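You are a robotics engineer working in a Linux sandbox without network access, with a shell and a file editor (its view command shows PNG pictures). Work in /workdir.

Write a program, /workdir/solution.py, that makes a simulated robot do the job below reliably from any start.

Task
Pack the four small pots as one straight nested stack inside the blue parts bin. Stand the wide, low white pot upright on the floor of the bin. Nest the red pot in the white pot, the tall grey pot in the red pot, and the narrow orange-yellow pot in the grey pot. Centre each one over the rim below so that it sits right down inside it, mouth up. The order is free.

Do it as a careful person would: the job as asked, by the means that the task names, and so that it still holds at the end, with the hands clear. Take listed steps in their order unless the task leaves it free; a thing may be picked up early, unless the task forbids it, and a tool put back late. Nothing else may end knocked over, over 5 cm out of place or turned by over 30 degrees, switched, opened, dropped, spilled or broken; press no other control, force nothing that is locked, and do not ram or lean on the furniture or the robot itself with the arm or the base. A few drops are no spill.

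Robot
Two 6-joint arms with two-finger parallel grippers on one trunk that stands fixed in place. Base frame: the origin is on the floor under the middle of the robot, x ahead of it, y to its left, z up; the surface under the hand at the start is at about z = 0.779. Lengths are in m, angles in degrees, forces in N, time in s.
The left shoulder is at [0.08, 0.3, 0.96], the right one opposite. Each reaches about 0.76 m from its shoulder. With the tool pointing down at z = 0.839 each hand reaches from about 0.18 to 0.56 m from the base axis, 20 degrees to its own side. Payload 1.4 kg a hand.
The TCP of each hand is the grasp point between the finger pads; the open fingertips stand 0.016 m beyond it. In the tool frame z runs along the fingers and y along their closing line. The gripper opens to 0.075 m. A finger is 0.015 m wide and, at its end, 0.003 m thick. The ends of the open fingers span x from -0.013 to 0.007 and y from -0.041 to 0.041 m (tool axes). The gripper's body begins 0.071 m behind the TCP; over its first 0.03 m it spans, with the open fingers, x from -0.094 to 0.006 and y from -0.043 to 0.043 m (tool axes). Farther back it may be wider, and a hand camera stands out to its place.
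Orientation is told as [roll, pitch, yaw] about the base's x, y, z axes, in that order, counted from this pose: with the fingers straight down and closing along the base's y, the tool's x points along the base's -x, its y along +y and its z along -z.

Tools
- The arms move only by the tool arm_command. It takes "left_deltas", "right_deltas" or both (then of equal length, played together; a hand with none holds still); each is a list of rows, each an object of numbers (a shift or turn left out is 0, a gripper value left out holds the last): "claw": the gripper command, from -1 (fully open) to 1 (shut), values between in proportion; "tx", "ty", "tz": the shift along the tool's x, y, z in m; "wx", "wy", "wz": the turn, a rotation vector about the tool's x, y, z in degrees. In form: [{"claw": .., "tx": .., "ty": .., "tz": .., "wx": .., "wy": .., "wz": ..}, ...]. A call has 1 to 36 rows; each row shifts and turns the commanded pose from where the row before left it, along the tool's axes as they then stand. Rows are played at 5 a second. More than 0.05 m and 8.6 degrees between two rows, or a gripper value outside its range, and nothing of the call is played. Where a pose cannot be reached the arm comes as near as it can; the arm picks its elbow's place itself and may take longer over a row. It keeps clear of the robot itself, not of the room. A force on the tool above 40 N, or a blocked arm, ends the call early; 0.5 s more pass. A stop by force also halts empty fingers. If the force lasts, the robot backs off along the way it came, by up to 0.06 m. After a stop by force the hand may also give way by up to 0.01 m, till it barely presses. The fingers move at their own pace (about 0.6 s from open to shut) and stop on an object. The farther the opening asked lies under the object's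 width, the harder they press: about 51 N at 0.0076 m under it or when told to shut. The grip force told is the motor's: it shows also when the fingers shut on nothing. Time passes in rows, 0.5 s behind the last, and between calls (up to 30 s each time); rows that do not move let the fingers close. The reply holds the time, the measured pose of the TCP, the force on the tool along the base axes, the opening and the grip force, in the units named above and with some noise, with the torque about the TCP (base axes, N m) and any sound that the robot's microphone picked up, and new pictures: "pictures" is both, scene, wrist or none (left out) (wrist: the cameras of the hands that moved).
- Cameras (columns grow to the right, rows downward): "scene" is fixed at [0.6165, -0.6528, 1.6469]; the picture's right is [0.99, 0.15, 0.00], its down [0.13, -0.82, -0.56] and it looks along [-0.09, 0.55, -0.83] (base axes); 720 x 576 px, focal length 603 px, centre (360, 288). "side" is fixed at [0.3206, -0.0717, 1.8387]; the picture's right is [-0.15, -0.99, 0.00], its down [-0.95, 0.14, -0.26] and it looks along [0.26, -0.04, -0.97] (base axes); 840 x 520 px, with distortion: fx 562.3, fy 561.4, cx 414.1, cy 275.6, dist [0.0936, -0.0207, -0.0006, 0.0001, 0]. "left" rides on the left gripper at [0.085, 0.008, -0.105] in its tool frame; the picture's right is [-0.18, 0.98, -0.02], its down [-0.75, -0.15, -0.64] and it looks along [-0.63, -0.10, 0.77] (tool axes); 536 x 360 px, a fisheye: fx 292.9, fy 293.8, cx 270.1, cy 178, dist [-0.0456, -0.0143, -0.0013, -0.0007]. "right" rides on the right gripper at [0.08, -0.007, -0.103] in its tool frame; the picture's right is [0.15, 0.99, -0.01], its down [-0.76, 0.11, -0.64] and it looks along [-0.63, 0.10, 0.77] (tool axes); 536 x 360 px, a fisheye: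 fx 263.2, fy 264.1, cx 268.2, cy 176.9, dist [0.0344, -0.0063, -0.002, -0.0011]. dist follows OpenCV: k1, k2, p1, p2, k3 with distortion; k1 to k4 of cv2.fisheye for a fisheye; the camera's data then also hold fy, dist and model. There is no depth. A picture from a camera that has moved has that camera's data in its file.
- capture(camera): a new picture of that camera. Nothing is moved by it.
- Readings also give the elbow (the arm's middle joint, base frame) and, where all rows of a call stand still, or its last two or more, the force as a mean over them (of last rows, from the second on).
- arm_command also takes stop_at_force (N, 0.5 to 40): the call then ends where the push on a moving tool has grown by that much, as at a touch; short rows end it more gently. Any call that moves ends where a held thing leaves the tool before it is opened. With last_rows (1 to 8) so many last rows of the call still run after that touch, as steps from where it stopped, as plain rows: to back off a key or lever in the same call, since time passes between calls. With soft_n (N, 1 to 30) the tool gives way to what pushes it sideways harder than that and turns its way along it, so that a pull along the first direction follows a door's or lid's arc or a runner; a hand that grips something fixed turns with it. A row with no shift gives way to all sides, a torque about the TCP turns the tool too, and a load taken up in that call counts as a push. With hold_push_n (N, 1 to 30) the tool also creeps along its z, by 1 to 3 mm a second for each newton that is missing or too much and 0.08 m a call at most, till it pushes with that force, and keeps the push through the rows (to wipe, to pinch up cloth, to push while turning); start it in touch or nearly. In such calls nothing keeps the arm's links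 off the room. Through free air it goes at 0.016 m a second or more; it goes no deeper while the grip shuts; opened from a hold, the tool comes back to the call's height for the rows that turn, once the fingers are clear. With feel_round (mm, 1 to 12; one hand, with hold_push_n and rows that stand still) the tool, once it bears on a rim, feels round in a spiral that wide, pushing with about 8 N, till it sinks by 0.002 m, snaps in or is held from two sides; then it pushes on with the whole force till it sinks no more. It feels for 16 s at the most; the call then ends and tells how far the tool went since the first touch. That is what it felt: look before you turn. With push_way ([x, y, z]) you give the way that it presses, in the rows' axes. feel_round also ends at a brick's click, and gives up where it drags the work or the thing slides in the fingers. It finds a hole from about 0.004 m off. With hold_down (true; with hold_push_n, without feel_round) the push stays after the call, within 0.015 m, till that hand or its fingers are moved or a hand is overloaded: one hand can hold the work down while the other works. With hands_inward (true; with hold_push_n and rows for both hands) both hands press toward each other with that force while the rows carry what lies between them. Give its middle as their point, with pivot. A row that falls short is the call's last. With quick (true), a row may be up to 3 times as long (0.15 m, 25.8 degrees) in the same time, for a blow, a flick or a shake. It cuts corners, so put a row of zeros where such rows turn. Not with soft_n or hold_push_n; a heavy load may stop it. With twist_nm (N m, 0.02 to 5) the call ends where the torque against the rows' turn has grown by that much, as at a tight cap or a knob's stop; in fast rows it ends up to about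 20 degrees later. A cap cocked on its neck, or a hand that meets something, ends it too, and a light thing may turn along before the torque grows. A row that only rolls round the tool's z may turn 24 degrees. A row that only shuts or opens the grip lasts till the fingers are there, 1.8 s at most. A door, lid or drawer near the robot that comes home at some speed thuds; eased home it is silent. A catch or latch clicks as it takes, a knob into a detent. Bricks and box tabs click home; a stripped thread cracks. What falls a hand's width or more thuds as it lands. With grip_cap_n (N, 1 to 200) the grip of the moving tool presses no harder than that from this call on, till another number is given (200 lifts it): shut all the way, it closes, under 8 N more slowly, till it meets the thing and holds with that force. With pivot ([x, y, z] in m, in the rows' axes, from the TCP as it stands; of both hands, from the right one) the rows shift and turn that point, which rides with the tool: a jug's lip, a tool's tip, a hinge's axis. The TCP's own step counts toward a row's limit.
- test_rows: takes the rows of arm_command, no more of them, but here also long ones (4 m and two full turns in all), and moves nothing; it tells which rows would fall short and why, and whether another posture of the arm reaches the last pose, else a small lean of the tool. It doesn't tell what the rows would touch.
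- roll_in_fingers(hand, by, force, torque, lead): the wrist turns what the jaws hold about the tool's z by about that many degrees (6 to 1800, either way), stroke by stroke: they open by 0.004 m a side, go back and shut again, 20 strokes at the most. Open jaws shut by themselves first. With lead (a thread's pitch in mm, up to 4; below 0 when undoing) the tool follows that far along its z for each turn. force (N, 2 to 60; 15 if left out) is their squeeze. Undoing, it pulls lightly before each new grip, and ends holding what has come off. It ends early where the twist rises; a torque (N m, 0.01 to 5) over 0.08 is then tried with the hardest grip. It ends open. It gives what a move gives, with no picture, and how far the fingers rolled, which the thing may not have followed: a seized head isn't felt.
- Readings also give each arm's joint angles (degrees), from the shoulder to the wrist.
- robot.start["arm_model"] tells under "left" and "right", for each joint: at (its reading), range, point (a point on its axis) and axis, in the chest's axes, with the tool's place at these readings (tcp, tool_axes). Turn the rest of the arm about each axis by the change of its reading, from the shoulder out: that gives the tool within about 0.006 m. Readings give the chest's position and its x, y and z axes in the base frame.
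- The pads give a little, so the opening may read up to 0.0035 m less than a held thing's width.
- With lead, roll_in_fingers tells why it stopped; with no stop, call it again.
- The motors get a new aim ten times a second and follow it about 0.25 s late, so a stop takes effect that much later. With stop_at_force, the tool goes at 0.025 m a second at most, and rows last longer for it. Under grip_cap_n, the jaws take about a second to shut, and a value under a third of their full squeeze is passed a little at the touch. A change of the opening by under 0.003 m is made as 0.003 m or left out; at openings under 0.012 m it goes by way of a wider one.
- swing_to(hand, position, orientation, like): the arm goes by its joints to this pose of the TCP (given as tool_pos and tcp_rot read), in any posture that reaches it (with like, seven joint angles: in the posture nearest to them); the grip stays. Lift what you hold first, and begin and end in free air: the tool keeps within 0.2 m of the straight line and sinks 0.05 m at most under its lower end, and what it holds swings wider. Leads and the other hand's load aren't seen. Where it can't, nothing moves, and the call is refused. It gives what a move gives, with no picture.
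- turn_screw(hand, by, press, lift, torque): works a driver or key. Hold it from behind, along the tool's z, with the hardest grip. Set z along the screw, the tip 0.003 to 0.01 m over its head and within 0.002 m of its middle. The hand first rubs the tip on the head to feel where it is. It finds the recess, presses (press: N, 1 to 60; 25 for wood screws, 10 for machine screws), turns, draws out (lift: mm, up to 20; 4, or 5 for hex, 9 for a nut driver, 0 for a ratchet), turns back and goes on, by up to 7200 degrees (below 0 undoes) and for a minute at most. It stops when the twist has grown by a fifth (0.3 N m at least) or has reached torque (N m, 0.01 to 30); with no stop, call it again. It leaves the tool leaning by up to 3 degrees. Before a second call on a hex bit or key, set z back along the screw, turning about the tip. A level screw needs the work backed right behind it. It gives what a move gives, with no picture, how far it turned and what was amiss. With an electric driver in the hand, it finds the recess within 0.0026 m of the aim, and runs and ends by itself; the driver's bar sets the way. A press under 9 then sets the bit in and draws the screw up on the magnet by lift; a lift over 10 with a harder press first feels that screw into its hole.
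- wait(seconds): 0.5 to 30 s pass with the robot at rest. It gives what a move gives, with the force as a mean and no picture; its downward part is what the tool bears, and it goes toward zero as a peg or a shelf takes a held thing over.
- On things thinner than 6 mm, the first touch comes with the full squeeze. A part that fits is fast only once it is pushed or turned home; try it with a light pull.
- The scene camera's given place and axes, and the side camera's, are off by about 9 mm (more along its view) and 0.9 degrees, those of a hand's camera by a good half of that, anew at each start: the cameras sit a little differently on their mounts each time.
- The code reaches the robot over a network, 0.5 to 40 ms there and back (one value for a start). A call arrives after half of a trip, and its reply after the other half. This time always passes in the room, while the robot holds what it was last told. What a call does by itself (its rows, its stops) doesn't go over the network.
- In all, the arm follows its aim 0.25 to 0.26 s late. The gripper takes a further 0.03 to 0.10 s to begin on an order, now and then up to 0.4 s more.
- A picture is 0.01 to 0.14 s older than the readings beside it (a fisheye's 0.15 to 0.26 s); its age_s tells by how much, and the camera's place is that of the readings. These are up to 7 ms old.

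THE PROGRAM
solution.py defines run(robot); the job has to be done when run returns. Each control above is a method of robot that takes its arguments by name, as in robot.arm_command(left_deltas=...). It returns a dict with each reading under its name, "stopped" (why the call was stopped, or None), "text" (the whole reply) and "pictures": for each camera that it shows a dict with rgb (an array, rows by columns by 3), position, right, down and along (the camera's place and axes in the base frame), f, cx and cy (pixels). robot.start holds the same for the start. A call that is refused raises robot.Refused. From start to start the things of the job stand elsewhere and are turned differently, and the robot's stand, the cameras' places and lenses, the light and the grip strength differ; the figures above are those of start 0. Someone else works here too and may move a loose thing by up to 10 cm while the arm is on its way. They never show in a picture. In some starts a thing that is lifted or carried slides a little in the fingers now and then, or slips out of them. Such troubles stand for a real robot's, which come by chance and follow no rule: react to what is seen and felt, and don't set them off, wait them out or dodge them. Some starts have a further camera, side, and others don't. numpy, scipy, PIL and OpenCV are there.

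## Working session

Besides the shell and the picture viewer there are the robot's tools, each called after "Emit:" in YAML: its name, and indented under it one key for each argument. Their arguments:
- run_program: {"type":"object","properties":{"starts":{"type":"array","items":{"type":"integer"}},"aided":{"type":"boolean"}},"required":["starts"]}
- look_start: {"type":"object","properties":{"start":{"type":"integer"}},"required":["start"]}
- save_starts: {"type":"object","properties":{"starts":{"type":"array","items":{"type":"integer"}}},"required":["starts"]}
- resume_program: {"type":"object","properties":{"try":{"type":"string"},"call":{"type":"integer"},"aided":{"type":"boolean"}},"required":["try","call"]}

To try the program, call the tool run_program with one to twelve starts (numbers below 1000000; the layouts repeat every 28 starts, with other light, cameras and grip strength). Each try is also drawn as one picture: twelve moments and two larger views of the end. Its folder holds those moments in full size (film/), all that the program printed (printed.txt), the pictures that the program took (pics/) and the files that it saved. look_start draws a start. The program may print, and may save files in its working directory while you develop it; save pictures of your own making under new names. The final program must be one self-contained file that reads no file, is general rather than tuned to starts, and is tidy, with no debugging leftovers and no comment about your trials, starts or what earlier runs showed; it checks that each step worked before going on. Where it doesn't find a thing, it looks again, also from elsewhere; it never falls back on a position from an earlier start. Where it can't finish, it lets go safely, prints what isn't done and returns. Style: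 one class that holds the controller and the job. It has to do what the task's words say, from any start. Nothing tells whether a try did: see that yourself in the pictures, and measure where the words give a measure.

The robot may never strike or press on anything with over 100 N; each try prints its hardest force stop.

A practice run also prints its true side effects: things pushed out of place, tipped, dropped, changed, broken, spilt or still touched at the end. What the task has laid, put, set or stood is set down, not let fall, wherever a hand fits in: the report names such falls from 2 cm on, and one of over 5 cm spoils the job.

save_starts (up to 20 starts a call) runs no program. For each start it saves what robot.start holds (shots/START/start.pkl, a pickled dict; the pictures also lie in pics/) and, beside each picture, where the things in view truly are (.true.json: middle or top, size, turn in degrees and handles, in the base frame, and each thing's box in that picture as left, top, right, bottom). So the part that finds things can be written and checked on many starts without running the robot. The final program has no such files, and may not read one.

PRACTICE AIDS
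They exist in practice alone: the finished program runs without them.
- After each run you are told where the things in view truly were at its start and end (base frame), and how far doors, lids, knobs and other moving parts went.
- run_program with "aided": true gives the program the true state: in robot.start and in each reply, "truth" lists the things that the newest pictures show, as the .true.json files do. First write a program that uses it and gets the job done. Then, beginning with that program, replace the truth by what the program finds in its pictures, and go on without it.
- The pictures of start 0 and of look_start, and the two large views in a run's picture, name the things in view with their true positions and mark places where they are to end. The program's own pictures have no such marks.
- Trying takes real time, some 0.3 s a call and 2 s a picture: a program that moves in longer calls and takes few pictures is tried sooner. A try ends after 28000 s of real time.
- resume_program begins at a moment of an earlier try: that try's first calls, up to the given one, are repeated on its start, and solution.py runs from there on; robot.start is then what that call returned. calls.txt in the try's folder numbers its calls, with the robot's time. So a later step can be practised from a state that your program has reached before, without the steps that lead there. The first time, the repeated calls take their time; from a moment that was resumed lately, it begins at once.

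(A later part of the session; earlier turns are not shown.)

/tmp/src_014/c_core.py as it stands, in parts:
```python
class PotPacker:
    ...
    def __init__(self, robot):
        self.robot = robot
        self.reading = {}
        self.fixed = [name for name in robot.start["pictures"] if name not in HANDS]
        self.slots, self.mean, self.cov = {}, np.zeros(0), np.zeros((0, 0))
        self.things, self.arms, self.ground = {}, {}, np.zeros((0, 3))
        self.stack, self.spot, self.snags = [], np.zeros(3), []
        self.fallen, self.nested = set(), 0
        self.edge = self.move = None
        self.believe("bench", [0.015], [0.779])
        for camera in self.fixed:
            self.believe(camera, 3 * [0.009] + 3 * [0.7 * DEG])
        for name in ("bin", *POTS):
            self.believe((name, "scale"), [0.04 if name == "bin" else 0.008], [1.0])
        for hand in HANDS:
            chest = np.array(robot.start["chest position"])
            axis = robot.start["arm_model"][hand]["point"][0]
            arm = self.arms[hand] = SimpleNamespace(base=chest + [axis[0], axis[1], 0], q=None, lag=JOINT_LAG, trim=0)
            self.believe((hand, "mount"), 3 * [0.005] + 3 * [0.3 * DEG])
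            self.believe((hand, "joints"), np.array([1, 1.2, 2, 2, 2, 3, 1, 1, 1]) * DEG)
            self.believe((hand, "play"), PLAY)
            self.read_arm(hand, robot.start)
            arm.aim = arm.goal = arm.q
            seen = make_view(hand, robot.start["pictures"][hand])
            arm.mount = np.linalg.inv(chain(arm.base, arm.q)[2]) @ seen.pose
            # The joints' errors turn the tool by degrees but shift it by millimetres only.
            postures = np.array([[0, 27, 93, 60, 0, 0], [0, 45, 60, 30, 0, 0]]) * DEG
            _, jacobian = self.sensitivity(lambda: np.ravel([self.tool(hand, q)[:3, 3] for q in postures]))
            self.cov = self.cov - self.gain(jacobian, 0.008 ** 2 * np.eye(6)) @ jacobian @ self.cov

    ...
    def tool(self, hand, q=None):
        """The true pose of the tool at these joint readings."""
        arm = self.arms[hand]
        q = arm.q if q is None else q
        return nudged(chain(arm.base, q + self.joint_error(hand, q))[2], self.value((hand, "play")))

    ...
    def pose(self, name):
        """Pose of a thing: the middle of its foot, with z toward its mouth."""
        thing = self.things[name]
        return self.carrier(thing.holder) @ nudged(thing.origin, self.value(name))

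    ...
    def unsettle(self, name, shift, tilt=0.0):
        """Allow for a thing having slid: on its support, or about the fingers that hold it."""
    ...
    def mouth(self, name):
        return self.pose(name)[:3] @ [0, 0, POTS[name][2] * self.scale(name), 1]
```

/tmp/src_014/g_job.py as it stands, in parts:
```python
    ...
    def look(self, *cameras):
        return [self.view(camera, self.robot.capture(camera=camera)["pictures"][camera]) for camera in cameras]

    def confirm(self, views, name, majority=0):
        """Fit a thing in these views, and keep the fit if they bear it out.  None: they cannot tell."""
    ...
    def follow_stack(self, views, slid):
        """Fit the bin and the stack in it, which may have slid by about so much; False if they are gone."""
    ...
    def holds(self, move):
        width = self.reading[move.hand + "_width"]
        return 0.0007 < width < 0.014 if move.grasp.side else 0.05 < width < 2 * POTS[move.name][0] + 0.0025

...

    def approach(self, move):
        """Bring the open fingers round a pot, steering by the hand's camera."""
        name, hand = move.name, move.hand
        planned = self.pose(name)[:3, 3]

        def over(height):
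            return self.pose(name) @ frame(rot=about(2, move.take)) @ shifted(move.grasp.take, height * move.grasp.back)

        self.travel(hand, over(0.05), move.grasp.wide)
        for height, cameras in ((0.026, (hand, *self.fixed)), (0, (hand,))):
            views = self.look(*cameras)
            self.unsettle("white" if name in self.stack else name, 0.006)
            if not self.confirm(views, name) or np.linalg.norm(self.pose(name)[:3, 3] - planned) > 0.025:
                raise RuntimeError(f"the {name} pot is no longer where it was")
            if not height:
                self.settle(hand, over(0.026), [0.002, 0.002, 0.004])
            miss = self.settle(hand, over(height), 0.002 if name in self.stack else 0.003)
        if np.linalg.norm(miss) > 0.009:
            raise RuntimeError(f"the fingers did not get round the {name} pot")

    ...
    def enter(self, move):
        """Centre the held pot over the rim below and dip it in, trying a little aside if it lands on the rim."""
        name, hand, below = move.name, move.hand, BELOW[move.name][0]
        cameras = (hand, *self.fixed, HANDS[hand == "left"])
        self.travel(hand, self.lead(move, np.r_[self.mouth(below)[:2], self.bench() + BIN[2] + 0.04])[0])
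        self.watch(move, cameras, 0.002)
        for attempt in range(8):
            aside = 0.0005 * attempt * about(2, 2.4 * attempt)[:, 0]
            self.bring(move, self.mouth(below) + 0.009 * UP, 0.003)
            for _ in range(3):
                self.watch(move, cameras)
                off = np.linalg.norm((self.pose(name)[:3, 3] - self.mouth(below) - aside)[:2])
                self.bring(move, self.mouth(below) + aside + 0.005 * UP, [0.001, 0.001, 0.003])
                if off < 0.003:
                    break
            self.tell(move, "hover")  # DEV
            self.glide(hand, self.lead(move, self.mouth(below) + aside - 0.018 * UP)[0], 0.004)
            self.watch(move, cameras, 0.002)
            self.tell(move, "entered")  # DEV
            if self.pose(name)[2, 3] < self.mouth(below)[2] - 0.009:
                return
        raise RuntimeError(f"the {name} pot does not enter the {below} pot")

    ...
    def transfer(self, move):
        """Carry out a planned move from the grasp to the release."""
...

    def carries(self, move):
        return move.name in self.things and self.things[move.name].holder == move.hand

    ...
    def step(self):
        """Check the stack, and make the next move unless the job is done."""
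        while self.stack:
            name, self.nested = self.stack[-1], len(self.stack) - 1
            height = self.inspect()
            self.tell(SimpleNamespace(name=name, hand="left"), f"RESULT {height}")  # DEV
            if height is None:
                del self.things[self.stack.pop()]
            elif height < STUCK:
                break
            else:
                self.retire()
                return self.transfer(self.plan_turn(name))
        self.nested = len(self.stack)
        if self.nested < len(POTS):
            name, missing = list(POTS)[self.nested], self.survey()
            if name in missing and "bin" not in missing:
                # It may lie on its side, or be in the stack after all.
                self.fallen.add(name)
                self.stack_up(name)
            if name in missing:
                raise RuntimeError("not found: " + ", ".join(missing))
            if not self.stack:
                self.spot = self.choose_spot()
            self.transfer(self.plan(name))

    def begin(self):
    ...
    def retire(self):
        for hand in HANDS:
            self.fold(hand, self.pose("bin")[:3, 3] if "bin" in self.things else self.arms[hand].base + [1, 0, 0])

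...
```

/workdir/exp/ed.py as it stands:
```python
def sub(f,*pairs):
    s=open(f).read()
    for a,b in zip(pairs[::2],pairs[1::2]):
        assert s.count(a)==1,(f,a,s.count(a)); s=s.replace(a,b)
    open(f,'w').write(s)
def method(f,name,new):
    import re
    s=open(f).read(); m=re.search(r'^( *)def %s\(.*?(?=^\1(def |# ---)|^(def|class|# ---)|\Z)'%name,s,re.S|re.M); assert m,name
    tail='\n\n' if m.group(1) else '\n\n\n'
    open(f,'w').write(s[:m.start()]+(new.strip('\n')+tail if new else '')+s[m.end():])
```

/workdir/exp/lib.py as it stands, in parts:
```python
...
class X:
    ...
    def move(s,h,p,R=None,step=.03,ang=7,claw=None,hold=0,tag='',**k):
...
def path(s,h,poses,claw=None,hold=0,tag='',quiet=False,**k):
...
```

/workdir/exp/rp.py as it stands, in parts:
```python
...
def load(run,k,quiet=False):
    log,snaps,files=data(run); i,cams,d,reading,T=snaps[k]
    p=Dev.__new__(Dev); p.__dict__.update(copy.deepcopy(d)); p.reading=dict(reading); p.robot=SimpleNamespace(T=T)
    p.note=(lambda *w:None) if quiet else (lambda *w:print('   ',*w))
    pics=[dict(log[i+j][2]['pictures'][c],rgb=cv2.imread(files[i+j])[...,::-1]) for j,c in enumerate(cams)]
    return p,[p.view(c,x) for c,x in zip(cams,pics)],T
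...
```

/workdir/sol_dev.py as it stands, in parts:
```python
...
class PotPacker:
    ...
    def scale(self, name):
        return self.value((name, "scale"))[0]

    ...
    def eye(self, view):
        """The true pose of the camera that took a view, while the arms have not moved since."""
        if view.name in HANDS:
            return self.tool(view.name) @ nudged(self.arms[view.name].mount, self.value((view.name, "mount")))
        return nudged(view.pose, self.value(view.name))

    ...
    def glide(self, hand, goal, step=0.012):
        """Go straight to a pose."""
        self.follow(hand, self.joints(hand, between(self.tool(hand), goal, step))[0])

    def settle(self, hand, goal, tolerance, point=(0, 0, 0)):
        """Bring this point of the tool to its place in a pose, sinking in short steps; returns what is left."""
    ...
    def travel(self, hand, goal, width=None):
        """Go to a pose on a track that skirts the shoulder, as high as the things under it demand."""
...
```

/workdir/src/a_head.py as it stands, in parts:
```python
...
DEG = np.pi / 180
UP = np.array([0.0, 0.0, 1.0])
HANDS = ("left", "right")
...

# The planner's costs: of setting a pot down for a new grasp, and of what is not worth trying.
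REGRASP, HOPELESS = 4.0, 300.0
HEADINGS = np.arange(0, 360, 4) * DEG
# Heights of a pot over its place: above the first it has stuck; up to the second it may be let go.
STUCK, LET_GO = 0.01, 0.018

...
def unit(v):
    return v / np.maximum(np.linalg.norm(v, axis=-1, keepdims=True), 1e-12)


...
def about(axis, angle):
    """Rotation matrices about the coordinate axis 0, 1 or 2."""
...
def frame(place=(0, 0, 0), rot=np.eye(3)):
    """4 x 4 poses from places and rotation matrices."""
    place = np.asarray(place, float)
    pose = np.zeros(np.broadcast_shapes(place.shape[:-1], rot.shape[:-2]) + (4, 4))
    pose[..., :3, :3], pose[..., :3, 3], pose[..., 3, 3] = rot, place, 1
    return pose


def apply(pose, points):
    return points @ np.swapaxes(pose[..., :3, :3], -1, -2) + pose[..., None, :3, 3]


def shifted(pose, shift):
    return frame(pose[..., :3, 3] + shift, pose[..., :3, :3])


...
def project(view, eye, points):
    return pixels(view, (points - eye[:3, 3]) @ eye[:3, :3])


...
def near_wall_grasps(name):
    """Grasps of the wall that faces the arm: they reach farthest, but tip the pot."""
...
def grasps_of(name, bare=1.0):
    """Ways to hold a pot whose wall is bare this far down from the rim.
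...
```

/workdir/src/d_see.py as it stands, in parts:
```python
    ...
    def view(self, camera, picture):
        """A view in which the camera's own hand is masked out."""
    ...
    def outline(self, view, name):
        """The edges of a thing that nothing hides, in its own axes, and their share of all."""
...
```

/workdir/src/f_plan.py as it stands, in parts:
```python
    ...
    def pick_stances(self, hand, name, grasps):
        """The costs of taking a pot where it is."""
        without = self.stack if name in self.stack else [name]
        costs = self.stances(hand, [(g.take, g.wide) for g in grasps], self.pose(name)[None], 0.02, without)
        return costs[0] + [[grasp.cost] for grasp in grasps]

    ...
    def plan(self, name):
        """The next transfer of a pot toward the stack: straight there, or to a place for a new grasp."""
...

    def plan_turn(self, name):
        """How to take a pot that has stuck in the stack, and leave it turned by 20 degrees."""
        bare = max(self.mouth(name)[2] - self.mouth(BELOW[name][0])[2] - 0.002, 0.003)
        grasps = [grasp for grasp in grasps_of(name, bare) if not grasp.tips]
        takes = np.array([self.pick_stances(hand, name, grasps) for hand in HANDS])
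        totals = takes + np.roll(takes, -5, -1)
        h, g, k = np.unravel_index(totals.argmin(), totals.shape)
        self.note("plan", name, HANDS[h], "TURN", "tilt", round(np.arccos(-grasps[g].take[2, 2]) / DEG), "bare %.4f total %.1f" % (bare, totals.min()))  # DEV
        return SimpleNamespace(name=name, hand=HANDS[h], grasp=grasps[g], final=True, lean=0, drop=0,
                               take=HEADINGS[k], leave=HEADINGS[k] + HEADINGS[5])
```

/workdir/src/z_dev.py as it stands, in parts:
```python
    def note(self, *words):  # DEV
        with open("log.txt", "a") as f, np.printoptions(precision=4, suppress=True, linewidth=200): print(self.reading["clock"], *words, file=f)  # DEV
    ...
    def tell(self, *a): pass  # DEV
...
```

```bash
cd /workdir && export OMP_NUM_THREADS=1; python3 - <<'E'
import sys; sys.path[:0]=['exp']
from ed import *
sub('src/a_head.py','''# The planner's costs: of setting a pot down for a new grasp, and of what is not worth trying.
REGRASP, HOPELESS = 4.0, 300.0''','''# The planner's costs: of setting a pot down for a new grasp, of a grasp at full stretch,
# and of what is not worth trying.
REGRASP, STRAINED, HOPELESS = 4.0, 16.0, 300.0''','STUCK, LET_GO = 0.01, 0.018','STUCK, LET_GO = 0.0125, 0.018')
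sub('src/c_core.py','self.fallen, self.nested = set(), 0','self.fallen, self.nested, self.drags = set(), 0, 0')
sub('src/f_plan.py','''    def plan_turn(self, name):''','''    def plan_drag(self, name):
        """How to hook a pot that is too far away for a safe grasp; None if there is no need or no way."""
        pick = min(self.pick_stances(hand, name, grasps_of(name)).min() for hand in HANDS)
        grasps = near_wall_grasps(name)
        takes = np.array([self.pick_stances(hand, name, grasps) for hand in HANDS])
        h, g, k = np.unravel_index(takes.argmin(), takes.shape)
        self.note("plan", name, HANDS[h], "DRAG?", "pick %.1f hook %.1f" % (pick, takes.min()))  # DEV
        if takes.min() > min(pick, HOPELESS) or pick < STRAINED + REGRASP * self.drags:
            return None
        return SimpleNamespace(name=name, hand=HANDS[h], grasp=grasps[g], take=HEADINGS[k])

    def plan_turn(self, name):''')
sub('src/g_job.py','''    def carries(self, move):''','''    def drag(self, move):
        """Hook a finger over a pot's near rim and slide the pot closer, rising so as not to bear on it."""
        self.move, self.drags = move, self.drags + 1
        self.approach(move)
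        hook = shifted(self.taking(move, 0), -0.003 * UP)
        way = unit((self.arms[move.hand].base - hook[:3, 3]) * [1, 1, 0])
        self.settle(move.hand, hook, 0.002)
        self.glide(move.hand, shifted(hook, 0.034 * way + 0.007 * UP), 0.0015)
        self.move = None
        self.glide(move.hand, shifted(self.tool(move.hand), 0.03 * UP), 0.004)

    def carries(self, move):''',
'''        planned = self.pose(name)[:3, 3]

        def over(height):
            return self.pose(name) @ frame(rot=about(2, move.take)) @ shifted(move.grasp.take, height * move.grasp.back)

        self.travel(hand, over(0.05), move.grasp.wide)''','''        planned = self.pose(name)[:3, 3]
        self.travel(hand, self.taking(move, 0.05), move.grasp.wide)''',
'self.settle(hand, over(0.026), ','self.settle(hand, self.taking(move, 0.026), ',
'self.settle(hand, over(height), ','self.settle(hand, self.taking(move, height), ',
'''    def approach(self, move):''','''    def taking(self, move, distance):
        """The tool's pose at this distance from its grasp."""
        heading = frame(rot=about(2, move.take))
        return self.pose(move.name) @ heading @ shifted(move.grasp.take, distance * move.grasp.back)

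    def approach(self, move):''',
'''            self.transfer(self.plan(name))
''','''            hook = self.plan_drag(name) if name == "orange" else None
            if hook:
                self.drag(hook)
            else:
                self.transfer(self.plan(name))
''',
'''                self.retire()
                return self.transfer(self.plan_turn(name))
''','''                self.retire()
                self.transfer(self.plan_turn(name))
                return
''',
'''            self.watch(move, cameras, 0.002)
            self.tell(move, "entered")  # DEV
            if self.pose(name)[2, 3] < self.mouth(below)[2] - 0.009:
''','''            trouble = self.trouble(move, cameras, 0.002)
            self.tell(move, "entered")  # DEV
            if not trouble and self.pose(name)[2, 3] < self.mouth(below)[2] - 0.009:
''')
method('src/g_job.py','watch','''
    def trouble(self, move, cameras, slid):
        """Look again at a held pot and at the stack, and tell what is not where it should be."""
        if not self.holds(move):
            raise RuntimeError(f"the {move.name} pot is not in the fingers")
        views = self.look(*cameras)
        steady = self.follow_stack(views, slid)
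        for shift, tilt in ((0.002, 3 * DEG), (0.006, 10 * DEG)):
            self.unsettle(move.name, shift, tilt)
            if self.confirm(views, move.name):
                return None if steady else "the bin or the stack is no longer where it was"
        return f"the {move.name} pot has slid in the fingers"

    def watch(self, move, cameras, slid=0.0005):
        """Look again; on the way into the bin, any trouble is a setback."""
        trouble = self.trouble(move, cameras, slid)
        if trouble and move.final:
            raise RuntimeError(trouble)
''')
E
sh build.sh; (python3 exp/t5.py runs/014_start{14,15,20,32,48} > /tmp/a.txt 2>&1 &  python3 exp/t5.py runs/014_start{17,23,25,27,47} > /tmp/b.txt 2>&1; wait); cat /tmp/a.txt /tmp/b.txt | cut -c1-200
```

```text
014_start14 6 white h=0 shift [ 2. -0.] m159 sc+ si+ ri+ le+ err/below [1. 1. 0.] top/bin [1. 1. 0.] 0s | absent: None sc. siX riX leX
014_start14 15 red h=0 shift [-2. -0.] m214 sc+ si+ le+ ri+ err/below [ 0.  0. -0.] top/bin [-1. -0.  0.] 4s | absent: None scX siX leX ri.
014_start14 24 grey h=0 shift [-2. -0.] m206 sc+ si+ le+ ri+ err/below [0. 1. 0.] top/bin [-0.  1.  0.] 4s | absent: None sc+ si+ le+ ri+
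014_start14 28 grey h=-1 shift [-2. -0.] m213 sc+ si+ le+ ri+ err/below [ 0.  1. -0.] top/bin [-0.  0. -0.] 4s | absent: None sc+ si+ le+ ri+
014_start14 36 orange h=6 shift [-4.  2.] m168 sc+ si+ le+ ri+ err/below [ 0. -1.  4.] top/bin [-2. -0.  1.] 4s
014_start15 6 white h=0 shift [2. 4.] m60 sc+ si+ le. ri. err/below [-0. -2.  1.] top/bin [-0. -2.  1.] 0s | absent: None scX siX le. ri.
014_start15 14 red h=1 shift [-0.  6.] m84 sc+ si+ le+ ri. err/below [ 0. -0.  1.] top/bin [-0.  0.  1.] 3s | absent: None scX siX leX riX
014_start15 20 red h=0 shift [-0. -0.] m83 sc+ si+ le+ ri. err/below [ 0. -0.  0.] top/bin [ 1. -0.  1.] 3s | absent: None scX siX leX riX
014_start15 30 grey h=1 shift [ 4. -2.] m113 sc+ si+ le+ ri+ err/below [-0.  0.  1.] top/bin [ 0. -2.  2.] 3s | absent: None sc+ si+ le+ riX
014_start15 38 orange h=8 shift [-0. -2.] m75 sc+ si+ le+ ri+ err/below [ 2. -0.  7.] top/bin [-1. -1.  2.] 3s
014_start20 6 white h=0 shift [ -2. -18.] m61 sc+ si+ le. ri. err/below [0. 1. 2.] top/bin [0. 1. 2.] 0s | absent: None scX siX le. ri.
014_start20 12 white h=0 shift [ -2. -18.] m61 sc+ si+ le. ri. err/below [ 0. -0.  2.] top/bin [ 0. -0.  2.] 0s | absent: None scX siX le. ri.
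014_start20 21 red h=1 shift [ 2. -0.] m84 sc+ si+ le. ri. err/below [-0. -0.  1.] top/bin [1. 0. 3.] 3s | absent: None scX siX leX riX
014_start20 27 red h=1 shift [-0.  2.] m85 sc+ si+ le. ri. err/below [-0. -0.  1.] top/bin [0. 0. 3.] 3s | absent: None scX siX le. ri.
014_start20 37 grey h=1 shift [ 2. -0.] m123 sc+ si+ le+ ri. err/below [-1. -1.  0.] top/bin [-0. -1.  3.] 3s | absent: None sc+ si+ le+ ri.
014_start20 45 orange h=2 shift [-0.  2.] m82 sc+ si+ le+ ri. err/below [ 0. -1.  2.] top/bin [-0.  2.  2.] 3s
014_start32 6 white h=0 shift [ 2. -2.] m106 sc+ si+ ri+ le. err/below [-1. -0.  0.] top/bin [-1. -0.  0.] 0s | absent: None sc. siX riX le.
014_start32 14 red h=0 shift [-0.  2.] m141 sc+ si+ ri+ le. err/below [ 1. -0.  1.] top/bin [-0. -0.  1.] 3s | absent: None scX siX riX le.
014_start32 22 grey h=0 shift [-0. -2.] m195 sc+ si+ ri+ le+ err/below [ 1.  1. -1.] top/bin [-2. -2.  1.] 3s | absent: None sc+ si+ ri+ le+
014_start32 26 grey h=0 shift [-0. -0.] m204 sc+ si+ ri+ le+ err/below [ 1.  1. -1.] top/bin [-2. -2.  1.] 4s | absent: None sc+ si+ ri+ le+
014_start32 30 grey h=0 shift [-0. -0.] m205 sc+ si+ ri+ le+ err/below [ 1.  1. -1.] top/bin [-2. -2.  1.] 3s | absent: None sc+ si+ ri+ le+
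014_start32 34 grey h=0 shift [2. 2.] m204 sc+ si+ ri+ le+ err/below [ 0.  1. -0.] top/bin [-2. -2.  1.] 3s | absent: None sc+ si+ ri+ le+
014_start32 42 orange h=2 shift [-4. -2.] m177 sc+ si+ ri+ le+ err/below [1. 0. 1.] top/bin [-3. -2.  1.] 4s
014_start48 6 white h=0 shift [-0. -8.] m74 sc+ si+ le. ri. err/below [1. 1. 2.] top/bin [1. 1. 2.] 0s | absent: None scX siX le. ri.
014_start48 9 white h=0 shift [-0. -8.] m74 sc+ si+ le. ri. err/below [0. 1. 2.] top/bin [0. 1. 2.] 0s | absent: None scX siX le. ri.
014_start48 15 white h=0 shift [-0. -8.] m74 sc+ si+ le. ri. err/below [1. 1. 2.] top/bin [1. 1. 2.] 0s | absent: None scX siX le. ri.
014_start48 24 red h=0 shift [-0.  2.] m99 sc+ si+ le. ri. err/below [-0. -1.  0.] top/bin [0. 1. 2.] 3s | absent: None scX siX leX riX
014_start48 30 red h=1 shift [-0.  2.] m99 sc+ si+ le. ri. err/below [-0. -0.  0.] top/bin [ 0. -0.  2.] 3s | absent: None scX si+ leX ri.
014_start48 40 grey h=0 shift [ 2. -0.] m132 sc+ si+ le+ ri. err/below [-1.  0. -0.] top/bin [ 0. -0.  2.] 3s | absent: None sc+ si+ le+ ri.
014_start48 48 orange h=8 shift [-0. -2.] m114 sc+ si+ le+ ri. err/below [1. 0. 6.] top/bin [-1.  1.  2.] 3s
014_start17 10 white h=0 shift [-0. -0.] m169 sc+ si+ ri+ le+ err/below [ 1. -0.  2.] top/bin [ 1. -0.  2.] 0s | absent: None scX siX riX leX
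014_start17 18 red h=0 shift [-0.  2.] m228 sc+ si+ ri+ le+ err/below [-0.  0. -1.] top/bin [0. 1. 1.] 5s | absent: None scX siX riX leX
014_start17 21 red h=0 shift [-0. -0.] m222 sc+ si+ ri+ le+ err/below [ 0. -0. -0.] top/bin [ 1. -0.  2.] 5s | absent: None scX siX riX leX
014_start17 29 grey h=1 shift [-0. -0.] m206 sc+ si+ ri+ le+ err/below [0. 0. 1.] top/bin [-0. -1.  3.] 4s | absent: None sc+ si+ ri+ le+
014_start17 37 orange h=2 shift [-2. -2.] m161 sc+ si+ ri+ le+ err/below [0. 2. 1.] top/bin [-1. -3.  3.] 4s
014_start23 6 white h=0 shift [-0. -0.] m128 sc+ si+ ri+ le+ err/below [ 1. -0.  0.] top/bin [ 1. -0.  0.] 0s | absent: None scX siX riX le.
014_start23 9 white h=0 shift [-0. -0.] m132 sc+ si+ ri+ le+ err/below [ 1. -0.  0.] top/bin [ 1. -0.  0.] 1s | absent: None scX siX riX le.
014_start23 17 red h=-1 shift [ 2. -2.] m189 sc+ si+ ri+ le+ err/below [ 0.  1. -1.] top/bin [ 1.  0. -0.] 4s | absent: None scX siX riX leX
014_start23 26 grey h=3 shift [-0. -2.] m189 sc+ si+ ri+ le+ err/below [0. 1. 4.] top/bin [-1. -1.  3.] 4s | absent: None sc+ si+ ri+ le+
014_start23 34 orange h=4 shift [-2. -0.] m149 sc+ si+ ri+ leX err/below [ 0. -1.  3.] top/bin [ 1. -0. -0.] 3s
014_start25 6 white h=0 shift [-2. -2.] m104 sc+ si+ le+ ri. err/below [ 1. -0.  2.] top/bin [ 1. -0.  2.] 0s | absent: None scX siX leX ri.
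014_start25 14 red h=-1 shift [ 2. -0.] m168 sc+ si+ le+ ri. err/below [ 0.  0. -1.] top/bin [3. 0. 0.] 3s | absent: None scX si. leX riX
014_start25 23 red h=-1 shift [-2.  2.] m168 sc+ si+ le+ ri. err/below [ 0. -0. -1.] top/bin [2. 1. 0.] 3s | absent: None scX si. leX riX
014_start25 31 grey h=-1 shift [-2. -0.] m167 sc+ si+ le+ riX err/below [ 1.  1. -2.] top/bin [-0.  1. -2.] 3s | absent: None sc+ si. le+ ri.
014_start25 39 orange h=2 shift [-4. -2.] m134 sc+ si. le+ riX err/below [-1.  1.  1.] top/bin [2. 1. 0.] 3s
014_start27 6 white h=0 shift [-0.  2.] m133 sc+ si+ ri+ le+ err/below [-1.  0.  0.] top/bin [-1.  0.  0.] 0s | absent: None sc. siX riX le.
014_start27 16 red h=0 shift [ 2. -0.] m169 sc+ si+ ri+ le+ err/below [-0.  0. -0.] top/bin [-0.  0.  0.] 4s | absent: None scX siX riX leX
014_start27 25 grey h=0 shift [-0. -0.] m194 sc+ si+ ri+ le+ err/below [ 1.  1. -0.] top/bin [-1. -0.  0.] 4s | absent: None sc+ si+ ri+ le+
014_start27 33 orange h=2 shift [2. 2.] m166 sc+ si+ ri+ le+ err/below [1. 1. 1.] top/bin [-1. -0.  1.] 3s
014_start47 8 white h=0 shift [-0.  2.] m102 sc+ si. ri+ le. err/below [-0. -0.  1.] top/bin [-0. -0.  1.] 0s | absent: None scX si. riX le.
014_start47 16 red h=0 shift [-0. -2.] m137 sc+ si. ri+ le. err/below [-0.  0.  0.] top/bin [-1.  0.  1.] 3s | absent: None scX si. riX le.
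014_start47 24 grey h=2 shift [ 2. -2.] m150 sc+ si. ri+ le. err/below [1. 0. 1.] top/bin [-1. -2.  3.] 3s | absent: None sc+ si. ri+ le.
014_start47 32 orange h=6 shift [-0. -0.] m148 sc+ si. ri+ le. err/below [1. 1. 5.] top/bin [-2. -1.  1.] 3s
```

Emit:
run_program:
  starts: [24,26,16,4,25,56,57,58,59,61,62,63]
  aided: true

```text
start 24: the program ran to its end; ended at 758 s after 535 calls; force stops 0; side effects: none; picture: runs/018_start24/film.png
truly, at the start (base frame, m): oil pot middle [0.588, 0.357, 0.813], turned -10.0 degrees; tote top [0.578, 0.019, 0.791], turned -95.0 degrees; spare pot middle [0.521, -0.165, 0.823], turned -130.0 degrees; brush jar middle [0.752, -0.093, 0.843], turned 101.0 degrees; resin pot middle [0.815, 0.155, 0.828], turned -76.0 degrees; parts bin middle [0.578, 0.019, 0.847], turned -95.0 degrees
truly, at the end (base frame, m): oil pot middle [0.555, 0.02, 0.817], turned -66.0 degrees; spare pot middle [0.555, 0.02, 0.831], turned -112.0 degrees; brush jar middle [0.555, 0.021, 0.873], turned 118.0 degrees; resin pot middle [0.555, 0.021, 0.878], turned -99.0 degrees; parts bin middle [0.578, 0.019, 0.847], turned -95.0 degrees
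Setback: the fingers missed the orange pot
Setback: the fingers missed the orange pot
Setback: the left hand fell short
Setback: the fingers missed the orange pot
Setback: the fingers missed the orange pot
The four pots are nested in the bin.

start 26: the program ran to its end; ended at 427 s after 327 calls; force stops 0; side effects: none; picture: runs/018_start26/film.png
truly, at the start (base frame, m): oil pot middle [0.58, 0.171, 0.812], turned 166.0 degrees; tote top [0.549, -0.166, 0.791], turned 120.0 degrees; spare pot middle [0.606, -0.535, 0.822], turned -22.0 degrees; brush jar middle [0.769, -0.289, 0.842], turned 113.0 degrees; resin pot middle [0.767, -0.017, 0.827], turned 135.0 degrees; parts bin middle [0.549, -0.166, 0.846], turned 120.0 degrees
truly, at the end (base frame, m): oil pot middle [0.602, -0.16, 0.816], turned 124.0 degrees; tote top [0.549, -0.166, 0.791], turned 120.0 degrees; spare pot middle [0.602, -0.16, 0.83], turned 4.0 degrees; brush jar middle [0.603, -0.161, 0.871], turned 105.0 degrees; resin pot middle [0.603, -0.161, 0.876], turned 144.0 degrees; parts bin middle [0.549, -0.166, 0.846], turned 120.0 degrees
Setback: the fingers missed the orange pot
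The four pots are nested in the bin.

start 16: the program ran to its end; ended at 314 s after 243 calls; force stops 0; side effects: none; picture: runs/018_start16/film.png
truly, at the start (base frame, m): oil pot middle [0.689, 0.126, 0.807], turned 43.0 degrees; tote top [0.622, -0.168, 0.786], turned 59.0 degrees; spare pot middle [0.527, -0.392, 0.817], turned -127.0 degrees; brush jar middle [0.664, -0.335, 0.837], turned 40.0 degrees; resin pot middle [0.808, 0.108, 0.822], turned 50.0 degrees; parts bin middle [0.622, -0.168, 0.838], turned 59.0 degrees
truly, at the end (base frame, m): oil pot middle [0.624, -0.17, 0.811], turned 36.0 degrees; spare pot middle [0.624, -0.17, 0.825], turned -83.0 degrees; brush jar middle [0.624, -0.17, 0.867], turned 60.0 degrees; resin pot middle [0.624, -0.17, 0.872], turned 26.0 degrees; parts bin middle [0.622, -0.168, 0.838], turned 59.0 degrees
The four pots are nested in the bin.

start 4: the program ran to its end; ended at 356 s after 296 calls; force stops 0; side effects: none; picture: runs/018_start4/film.png
truly, at the start (base frame, m): oil pot middle [0.626, 0.318, 0.81], turned -144.0 degrees; tote top [0.589, -0.043, 0.788], turned 136.0 degrees; spare pot middle [0.618, -0.325, 0.82], turned -18.0 degrees; brush jar middle [0.777, -0.242, 0.839], turned -95.0 degrees; resin pot middle [0.818, 0.212, 0.824], turned -155.0 degrees; parts bin middle [0.589, -0.043, 0.844], turned 136.0 degrees
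truly, at the end (base frame, m): oil pot middle [0.572, -0.066, 0.814], turned 164.0 degrees; spare pot middle [0.572, -0.066, 0.827], turned 19.0 degrees; brush jar middle [0.571, -0.064, 0.87], turned -82.0 degrees; resin pot middle [0.571, -0.064, 0.875], turned 169.0 degrees; parts bin middle [0.589, -0.043, 0.844], turned 136.0 degrees
Setback: the red pot is no longer where it was
The four pots are nested in the bin.

start 25: the program ran to its end; ended at 232 s after 183 calls; force stops 0; side effects: none; picture: runs/018_start25/film.png
truly, at the start (base frame, m): oil pot middle [0.197, 0.743, 0.813], turned 51.0 degrees; tote top [0.398, 0.483, 0.792], turned 108.0 degrees; spare pot middle [0.484, 0.26, 0.823], turned -13.0 degrees; brush jar middle [0.686, 0.439, 0.843], turned -43.0 degrees; resin pot middle [0.336, 0.774, 0.828], turned -170.0 degrees; parts bin middle [0.398, 0.483, 0.844], turned 108.0 degrees
truly, at the end (base frame, m): oil pot middle [0.41, 0.487, 0.817], turned 64.0 degrees; spare pot middle [0.41, 0.487, 0.831], turned 63.0 degrees; brush jar middle [0.412, 0.486, 0.873], turned -27.0 degrees; resin pot middle [0.412, 0.486, 0.879], turned 155.0 degrees; parts bin middle [0.398, 0.483, 0.844], turned 108.0 degrees
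The four pots are nested in the bin.

start 56: the program ran to its end; ended at 255 s after 204 calls; force stops 0; side effects: none; picture: runs/018_start56/film.png
truly, at the start (base frame, m): oil pot middle [0.509, -0.004, 0.804], turned -132.0 degrees; tote top [0.533, -0.211, 0.783], turned -87.0 degrees; spare pot middle [0.678, -0.433, 0.814], turned 179.0 degrees; brush jar middle [0.741, -0.26, 0.834], turned 27.0 degrees; resin pot middle [0.762, -0.014, 0.819], turned -175.0 degrees; parts bin middle [0.533, -0.211, 0.837], turned -87.0 degrees
truly, at the end (base frame, m): oil pot middle [0.515, -0.214, 0.808], turned -115.0 degrees; spare pot middle [0.515, -0.214, 0.822], turned -127.0 degrees; brush jar middle [0.516, -0.214, 0.865], turned -1.0 degrees; resin pot middle [0.516, -0.214, 0.87], turned 178.0 degrees; parts bin middle [0.533, -0.211, 0.837], turned -87.0 degrees
Setback: the grey pot is no longer where it was
The four pots are nested in the bin.

start 57: the program ran to its end; ended at 326 s after 254 calls; force stops 0; side effects: none; picture: runs/018_start57/film.png
truly, at the start (base frame, m): oil pot middle [0.554, 0.092, 0.812], turned -36.0 degrees; tote top [0.559, -0.192, 0.791], turned 108.0 degrees; spare pot middle [0.653, -0.388, 0.822], turned -171.0 degrees; brush jar middle [0.762, -0.301, 0.842], turned -146.0 degrees; resin pot middle [0.768, 0.124, 0.827], turned 71.0 degrees; parts bin middle [0.559, -0.192, 0.847], turned 108.0 degrees
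truly, at the end (base frame, m): oil pot middle [0.574, -0.189, 0.816], turned -99.0 degrees; spare pot middle [0.574, -0.189, 0.83], turned 179.0 degrees; brush jar middle [0.575, -0.189, 0.872], turned 165.0 degrees; resin pot middle [0.576, -0.189, 0.878], turned 57.0 degrees; parts bin middle [0.559, -0.192, 0.847], turned 108.0 degrees
Setback: the grey pot is no longer where it was
The four pots are nested in the bin.

start 58: the program ran to its end; ended at 229 s after 187 calls; force stops 0; side effects: none; picture: runs/018_start58/film.png
truly, at the start (base frame, m): oil pot middle [0.351, 0.554, 0.81], turned 125.0 degrees; tote top [0.446, 0.354, 0.789], turned 53.0 degrees; spare pot middle [0.602, 0.231, 0.82], turned -1.0 degrees; brush jar middle [0.705, 0.502, 0.84], turned 87.0 degrees; resin pot middle [0.511, 0.694, 0.825], turned 93.0 degrees; parts bin middle [0.446, 0.354, 0.844], turned 53.0 degrees
truly, at the end (base frame, m): oil pot middle [0.46, 0.342, 0.814], turned 120.0 degrees; tote top [0.446, 0.354, 0.789], turned 53.0 degrees; spare pot middle [0.46, 0.342, 0.828], turned 1.0 degrees; brush jar middle [0.461, 0.341, 0.871], turned 93.0 degrees; resin pot middle [0.462, 0.341, 0.876], turned 57.0 degrees; parts bin middle [0.446, 0.354, 0.844], turned 53.0 degrees
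The four pots are nested in the bin.

start 59: the program ran to its end; ended at 243 s after 194 calls; force stops 0; side effects: none; picture: runs/018_start59/film.png
truly, at the start (base frame, m): oil pot middle [0.508, 0.528, 0.798], turned -147.0 degrees; tote top [0.435, 0.27, 0.776], turned -99.0 degrees; spare pot middle [0.587, 0.0, 0.808], turned -53.0 degrees; brush jar middle [0.734, 0.053, 0.828], turned -99.0 degrees; resin pot middle [0.633, 0.525, 0.813], turned -161.0 degrees; parts bin middle [0.435, 0.27, 0.831], turned -99.0 degrees
truly, at the end (base frame, m): oil pot middle [0.414, 0.27, 0.802], turned -130.0 degrees; spare pot middle [0.414, 0.27, 0.815], turned -6.0 degrees; brush jar middle [0.416, 0.271, 0.858], turned -75.0 degrees; resin pot middle [0.416, 0.271, 0.864], turned 178.0 degrees; parts bin middle [0.435, 0.27, 0.831], turned -99.0 degrees
The four pots are nested in the bin.

start 61: the program ran to its end; ended at 250 s after 199 calls; force stops 0; side effects: none; picture: runs/018_start61/film.png
truly, at the start (base frame, m): oil pot middle [0.488, 0.384, 0.799], turned -9.0 degrees; tote top [0.633, 0.117, 0.777], turned 3.0 degrees; spare pot middle [0.561, -0.107, 0.809], turned -132.0 degrees; brush jar middle [0.696, -0.102, 0.829], turned -32.0 degrees; resin pot middle [0.623, 0.284, 0.814], turned -95.0 degrees
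truly, at the end (base frame, m): oil pot middle [0.635, 0.1, 0.803], turned -41.0 degrees; spare pot middle [0.635, 0.1, 0.817], turned -132.0 degrees; brush jar middle [0.632, 0.101, 0.859], turned -25.0 degrees; resin pot middle [0.632, 0.101, 0.865], turned -61.0 degrees; parts bin middle [0.633, 0.117, 0.832], turned 3.0 degrees
The four pots are nested in the bin.

start 62: the simulator could not run this start; take another

start 63: the program ran to its end; ended at 245 s after 196 calls; force stops 0; side effects: none; picture: runs/018_start63/film.png
truly, at the start (base frame, m): oil pot middle [0.138, 0.827, 0.801], turned 116.0 degrees; tote top [0.316, 0.492, 0.78], turned -59.0 degrees; spare pot middle [0.594, 0.337, 0.811], turned -169.0 degrees; brush jar middle [0.556, 0.561, 0.831], turned 84.0 degrees; resin pot middle [0.225, 0.767, 0.816], turned -3.0 degrees; parts bin middle [0.316, 0.492, 0.831], turned -59.0 degrees
truly, at the end (base frame, m): oil pot middle [0.298, 0.481, 0.805], turned 113.0 degrees; spare pot middle [0.298, 0.481, 0.819], turned -97.0 degrees; brush jar middle [0.298, 0.481, 0.862], turned 101.0 degrees; resin pot middle [0.298, 0.481, 0.867], turned -42.0 degrees; parts bin middle [0.316, 0.492, 0.831], turned -59.0 degrees
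The four pots are nested in the bin.
```

```bash
cd /workdir && export OMP_NUM_THREADS=1 && cat exp/sum.py; python3 exp/sum.py 018
```

```text
import sys,glob,re
for d in sorted(glob.glob(f'runs/{sys.argv[1]}_start*'),key=lambda d:int(d.split('start')[1])):
    out=d[5:]+':'
    for l in open(d+'/log.txt'):
        w=l.split(); t=re.search(r'true \[(.*?)\] tilt (\d+) (\d+) rel (\S+)',l); e=re.search(r'est \[(.*?)\]',l)
        f=lambda x:','.join('%d'%round(float(a)) for a in x.split())
        if len(w)<2: continue
        if w[1]=='plan': out+=f"\n   {w[0]} {w[2]} {w[3][0]}{'' if w[4]=='final' else ' TURN' if w[4]=='TURN' else ' RELAY'} t{w[w.index('tilt')+1]} T{w[w.index('total')+1]}"
        elif w[1]=='TELL' and w[2] in('hover','down','RESULT','entered'): out+=f" |{w[2][:4]} "+(f"{f(t[1])} t{t[2]}"+(f" r{t[4][:-2]}" if 'orange' in l else '') if t else '')+(f" (est {f(e[1])})" if e and (w[2]=='RESULT' or not t) else '')
        elif w[1]=='finish' and (w[2]!='0' or w[3]!='0.0'): out+=' FIN '+w[2]+' '+w[3][:5]+' c'+w[5][:4]
        elif w[1] in('SETBACK','HEARD'): out+=f" !!{w[0]} "+' '.join(w[2:])[:70]
        elif w[1]=='END': out+='\n   '+l.strip()
    print(out)Traceback (most recent call last):
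  File "/workdir/exp/sum.py", line 8, in <module>
    if w[1]=='plan': out+=f"\n   {w[0]} {w[2]} {w[3][0]}{'' if w[4]=='final' else ' TURN' if w[4]=='TURN' else ' RELAY'} t{w[w.index('tilt')+1]} T{w[w.index('total')+1]}"
                                                                                                                             ~~~~~~~^^^^^^^^
ValueError: 'tilt' is not in list
```

```bash
cd /workdir && export OMP_NUM_THREADS=1 && python3 - <<'E'
import sys; sys.path[:0]=['exp']
from ed import *
sub('exp/sum.py',"        if w[1]=='plan': out","        if 'DRAG?' in w: out+=f\"\\n   {w[0]} drag? {w[6]}/{w[8]}\" if float(w[6])>16 else ''\n        elif w[1]=='plan': out")
E
python3 exp/sum.py 018 | grep -A40 "start4:\|start16\|start24" | head -60 | cut -c1-200; awk '{n=substr($1,2)+0} n>=145 && n<=175' runs/018_start24/log.txt | grep -v " fit " | cut -c1-200
```

```text
018_start4:
   #10 white l t43 T4.9 FIN 18 0.0 c4.37 |hove -2,-25,133 t9 |hove -8,-21,34 t1 |down -6,-23,12 t18 |RESU -8,-20,2 t0 (est -7,-22,3)
   #49 red r t37 T1.3 !!#53 the red pot is no longer where it was |RESU -8,-20,2 t0 (est -6,-22,3)
   #65 red r t37 T2.2 |hove -2,-2,59 t1 |ente -3,-2,36 t1 |down 0,0,4 t0 |RESU 0,0,3 t0 (est 0,0,4)
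   #118 grey r t69 T3.5 |hove 0,2,74 t0 |ente -1,1,52 t0 |hove -2,1,72 t1 |ente -2,3,52 t1 |hove 0,1,74 t1 |ente -1,0,51 t1 |hove 2,3,76 t0 |ente -1,2,48 t1 |hove -2,3,75 t1 |ente -3,1,51 t1 |down 0,1
   #230 drag? 17.4/8.9 |RESU 0,1,24 t1 (est 1,0,25)
   #253 orange l t72 T5.2 |hove 0,0,118 t2 r-1 |ente -1,2,91 t2 r-1 |down 0,-1,46 t1 r-1 |RESU 0,0,20 t1 r-1 (est 1,1,23)
   #296 END cpu 92 pics 169 clock 356
018_start16:
   #10 white l RELAY t48 T7.4 |hove -82,205,27 t2 |down -80,204,3 t1
   #40 white r t23 T2.2 |hove 2,5,146 t6 |hove -1,0,30 t2 |down 0,1,7 t4 |RESU 0,0,6 t0 (est 0,0,6)
   #85 red r t37 T0.8 |hove 1,-1,57 t1 |ente 1,-1,36 t1 |down 0,0,6 t1 |RESU 0,0,4 t0 (est 0,0,4)
   #152 grey r t48 T1.2 |hove -2,2,74 t0 |ente 1,2,54 t0 |down -1,0,26 t1 |RESU -1,0,24 t1 (est 0,0,23)
   #197 orange l t75 T9.4 |hove 0,-1,117 t1 r3 |ente -2,-1,89 t1 r2 |down -2,1,57 t1 r3 |RESU 0,0,20 t1 r2 (est 0,0,22)
   #243 END cpu 91 pics 124 clock 314
018_start24:
   #10 white l t37 T1.0 |hove -20,2,134 t1 |hove -21,3,28 t2 |down -22,1,3 t2 |RESU -22,1,2 t0 (est -22,1,3)
   #50 red r t43 T0.9 |hove 0,-2,57 t1 |ente -1,-3,33 t1 |down 0,0,5 t1 |RESU 0,0,4 t0 (est 0,0,4)
   #97 grey r t69 T3.6 |hove 0,2,75 t1 |ente -1,1,49 t1 |down 1,0,24 t1 |RESU 1,0,23 t1 (est 1,1,23)
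   #146 orange l t77 T15.2 !!#157 the fingers missed the orange pot |RESU 1,0,23 t1 (est 2,1,25)
   #169 drag? 2991.0/10.6 |RESU 1,0,23 t1 (est 2,1,24)
   #191 drag? 266.2/10.3 |RESU 1,0,23 t1 (est 2,1,24)
   #214 drag? 35.6/9.7 |RESU 1,0,23 t1 (est 2,1,24)
   #237 drag? 26.2/9.5
   #237 orange l t77 T26.3 !!#246 the fingers missed the orange pot |RESU 1,0,23 t1 (est 2,1,24)
   #258 drag? 2991.0/10.7 |RESU 1,0,23 t1 (est 2,1,24)
   #280 drag? 2991.0/11.0 |RESU 1,0,23 t1 (est 2,1,22)
   #306 drag? 2991.0/11.4 |RESU 1,0,23 t1 (est 2,1,22)
   #330 drag? 2991.0/15.1 !!#342 the left hand fell short |RESU 1,0,23 t1 (est 2,1,22)
   #354 drag? 2991.0/28.6 |RESU 1,0,23 t1 (est 2,1,22)
   #376 drag? 2991.0/26.2 |RESU 1,0,23 t1 (est 2,1,22)
   #402 drag? 33.2/12.5
   #402 orange l t77 T33.3 !!#413 the fingers missed the orange pot |RESU 1,0,23 t1 (est 2,1,22)
   #425 drag? 2991.0/18.4 |RESU 1,0,23 t1 (est 2,1,23)
   #446 drag? 32.0/11.2
   #446 orange l t77 T32.1 !!#457 the fingers missed the orange pot |RESU 1,0,23 t1 (est 2,1,24)
   #469 drag? 2991.0/14.2 |RESU 1,0,23 t1 (est 2,1,23)
   #490 drag? 32.3/10.6
   #490 orange l t77 T32.4 |hove 2,-1,114 t3 r-6 |ente 2,-1,88 t3 r-6 |down 0,0,45 t1 r-6 |RESU 0,0,20 t1 r-1 (est 2,1,23)
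   #535 END cpu 148 pics 282 clock 758
018_start25:
   #10 white l t23 T0.9 |hove 11,2,139 t1 |hove 12,2,34 t1 |down 13,3,6 t1 |RESU 13,3,5 t0 (est 14,3,7)
   #49 red l t30 T0.6 |hove -2,0,57 t0 |ente 0,-1,32 t0 |down 0,0,5 t0 |RESU 0,0,4 t0 (est 0,0,4)
   #95 grey l t48 T1.2 |hove 0,1,76 t0 |ente 0,0,52 t0 |down 1,0,24 t1 |RESU 1,0,23 t1 (est 2,0,22)
   #144 orange l t37 T0.6 |hove 0,-1,115 t0 r5 |ente 0,-1,91 t1 r5 |down 1,0,45 t0 r5 |RESU 0,0,21 t2 r2 (est 2,0,20)
   #183 END cpu 78 pics 102 clock 232
018_start26:
   #10 white l RELAY t37 T6.7 |hove 2,210,24 t1 |down 2,210,-1 t1
   #40 white r t31 T1.9 |hove 14,12,136 t1 |hove 15,4,28 t5 |down 18,5,5 t5 |RESU 19,4,2 t0 (est 18,5,3)
   #79 red r t37 T1.5 |hove -2,-1,57 t1 |ente -1,0,35 t1 |down -1,-1,7 t1 |RESU 0,0,4 t0 (est 0,0,4)
   #137 grey r t69 T3.7 |hove 0,-1,79 t1 |ente 0,-2,53 t0 |hove 3,-2,78 t1 |ente 1,-2,53 t0 |down 1,0,24 t0 |RESU 1,0,24 t0 (est 1,0,27)
   #209 drag? 16.2/8.9 |RESU 1,0,24 t0 (est 1,0,27)
   #234 orange l t77 T9.5 |hove 1,2,116 t1 r-14 |ente 0,2,89 t1 r-14 |down 0,1,46 t1 r-14 |RESU 0,1,39 t0 r-13 (est 2,-1,38)
   #293 orange r TURN t37 T1.1 !!#319 the fingers missed the orange pot |RESU 0,0,20 t2 r3 (est 1,0,24)
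   #327 END cpu 132 pics 160 clock 427
018_start56:
#146   chk bin sc+ si+ le+ ri+ err [ 1.8 -7.2  0. ] tilt 0.0/0
#146   chk orange sc+ si+ le+ ri. err [  1.3 -10.7   0. ] tilt 0.0/0
#146 edge 5.825127325606514 -3.0 0.4589118419446838 deepest 0.3835519208175615
#146 plan orange left DRAG? pick 15.1 hook 9.0
#146 plan orange left final tilt 77 side 0 tipx 0 gcost 6.2 pick 15.1 total 15.2 direct 15.2
#147 LOOK 24 ('left', 'scene', 'side') approach pick
#150   chk orange le+ sc+ si. err [  2.4 -10.   -0. ] tilt 0.0/0
#150 settle [ -1.2   2.9 -23.9]
#151 settle [-2.2  0.  -5.9]
#152 settle [-1.6  0.5 -0.1]
#152 LOOK 25 ('left',) approach pick
#153   chk orange le+ err [-2.6 -9.3 -0.1] tilt 0.0/0
#153 settle [-6.8  0.8  2. ]
#154 settle [-1.  -1.   1.5]
#154 settle [ -1.   -1.  -24.5]
#155 settle [-0.   0.2 -3.9]
#156 settle [-0.1 -0.3 -2.8]
#157 SETBACK the fingers missed the orange pot
#158 settle [-19.1   4.1  29.4]
#159 settle [-0.5  0.3  3.2]
#160 LOOK 26 ('scene', 'side', 'left', 'right') inspect step
#164   chk bin sc+ si+ le+ ri+ err [ 0.9 -7.2  0.1] tilt 0.0/0
#164 gauge grey [-0. -0.  0.] [109 132 149 152 145 110  89  80  75  72  69  68  67  60  51  50  48  50  52  52  43  43  48  51  48  48  46  46]
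#164   chk grey sc+ si. le+ ri. err [-0.3 -6.1  2.7] tilt 1.6/1
#164 TELL RESULT 0.0012230449584542669 grey est [ 1.5  0.7 24.8] true [ 1.  0. 23.] tilt 1 0 rel 14.0 red [0.555, 0.02, 0.831] F [-0.1, -0.6, 0.7] w 0.0749 q [-30.  39.  54.  64.  -1.   1.]
#165 LOOK 27 ('scene', 'side', 'left', 'right') survey step
#169   chk bin sc+ si+ le+ ri+ err [ 1.3 -6.9 -0.2] tilt 0.0/0
#169   chk orange sc+ si+ le+ ri. err [-0.8 -8.7 -0.3] tilt 0.0/0
#169 edge 5.867495502365243 -3.0 0.4559118419446838 deepest 0.39872126622750603
#169 plan orange left DRAG? pick 2991.0 hook 10.6
#170 LOOK 28 ('left', 'scene', 'side') approach drag
#173   chk orange le+ sc+ si+ err [  1.6 -10.1  -1.4] tilt 0.0/0
#173 settle [ 27.3 -10.   -7.4]
#174 settle [-0.5 -0.1  0.4]
#174 LOOK 29 ('left',) approach drag
#175   chk orange le+ err [  2.4 -12.2  -1.4] tilt 0.0/0
#175 settle [ 0.4 -2.3  0.5]
```

```bash
cd /workdir && export OMP_NUM_THREADS=1 && cat > exp/d1.py <<'E'
"""full hand view(s) with the outlines before (red) and after (green) the fit"""
import sys; sys.path[:0]=['exp']
from rp import *
tiles=[]; Z=1.8
for a in sys.argv[1:]:
    run,k=a.split(':'); p,views,T=load(run,int(k)); n=p.move.name; v=views[0]
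    im=cv2.resize(v.image[...,::-1].astype(np.uint8),None,fx=Z,fy=Z,interpolation=cv2.INTER_CUBIC)
    for col in((0,0,255),(0,255,0)):
        for m in [n]+p.stack[-1:]+['bin']:
            e=p.outline(v,m)
            for q in project(v,p.eye(v),apply(p.pose(m),p.scale(m)*e.points)): cv2.circle(im,tuple(np.round((q+.5)*Z-.5).astype(int).tolist()),1,col,-1)
        print(a,'pot in tool',(np.linalg.inv(p.tool(v.name))@p.pose(n))[:3,3]*1e3,'scale',p.scale(n))
        if col[1]: break
        if p.carries(p.move): p.look=lambda *c:views; print(p.trouble(p.move,(),.001))
        else: p.unsettle(n,.006); p.confirm(views,n)
    tiles.append(im[::-1,::-1])
tiles+=[0*tiles[0]]*(len(tiles)%2)
cv2.imwrite('v/a.png',np.vstack([np.hstack(tiles[i:i+2]) for i in range(0,len(tiles),2)]))
E
grep "LOOK.*approach pick" runs/018_start24/log.txt | tail -8; python3 exp/d1.py 018_start24:24 018_start24:25
```

```text
#238 LOOK 40 ('left', 'scene', 'side') approach pick
#242 LOOK 41 ('left',) approach pick
#403 LOOK 68 ('left', 'scene', 'side') approach pick
#408 LOOK 69 ('left',) approach pick
#447 LOOK 76 ('left', 'scene', 'side') approach pick
#452 LOOK 77 ('left',) approach pick
#491 LOOK 84 ('left', 'scene', 'side') approach pick
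#498 LOOK 85 ('left',) approach pick
018_start24:24 pot in tool [121.764   0.051  31.036] scale 0.9807101914997922
    fit left orange 0.97 66 0.52
    fit scene orange 0.81 26 0.4
      chk orange le+ sc+ si. err [  2.4 -10.   -0. ] tilt 0.0/0
018_start24:24 pot in tool [125.521   3.795  30.288] scale 0.9805274232891696
018_start24:25 pot in tool [99.259  0.141 35.621] scale 0.9805274232891696
    fit left orange 0.94 81 0.64
      chk orange le+ err [-2.6 -9.3 -0.1] tilt 0.0/0
018_start24:25 pot in tool [98.031 -0.262 31.302] scale 0.9804760208672507
```

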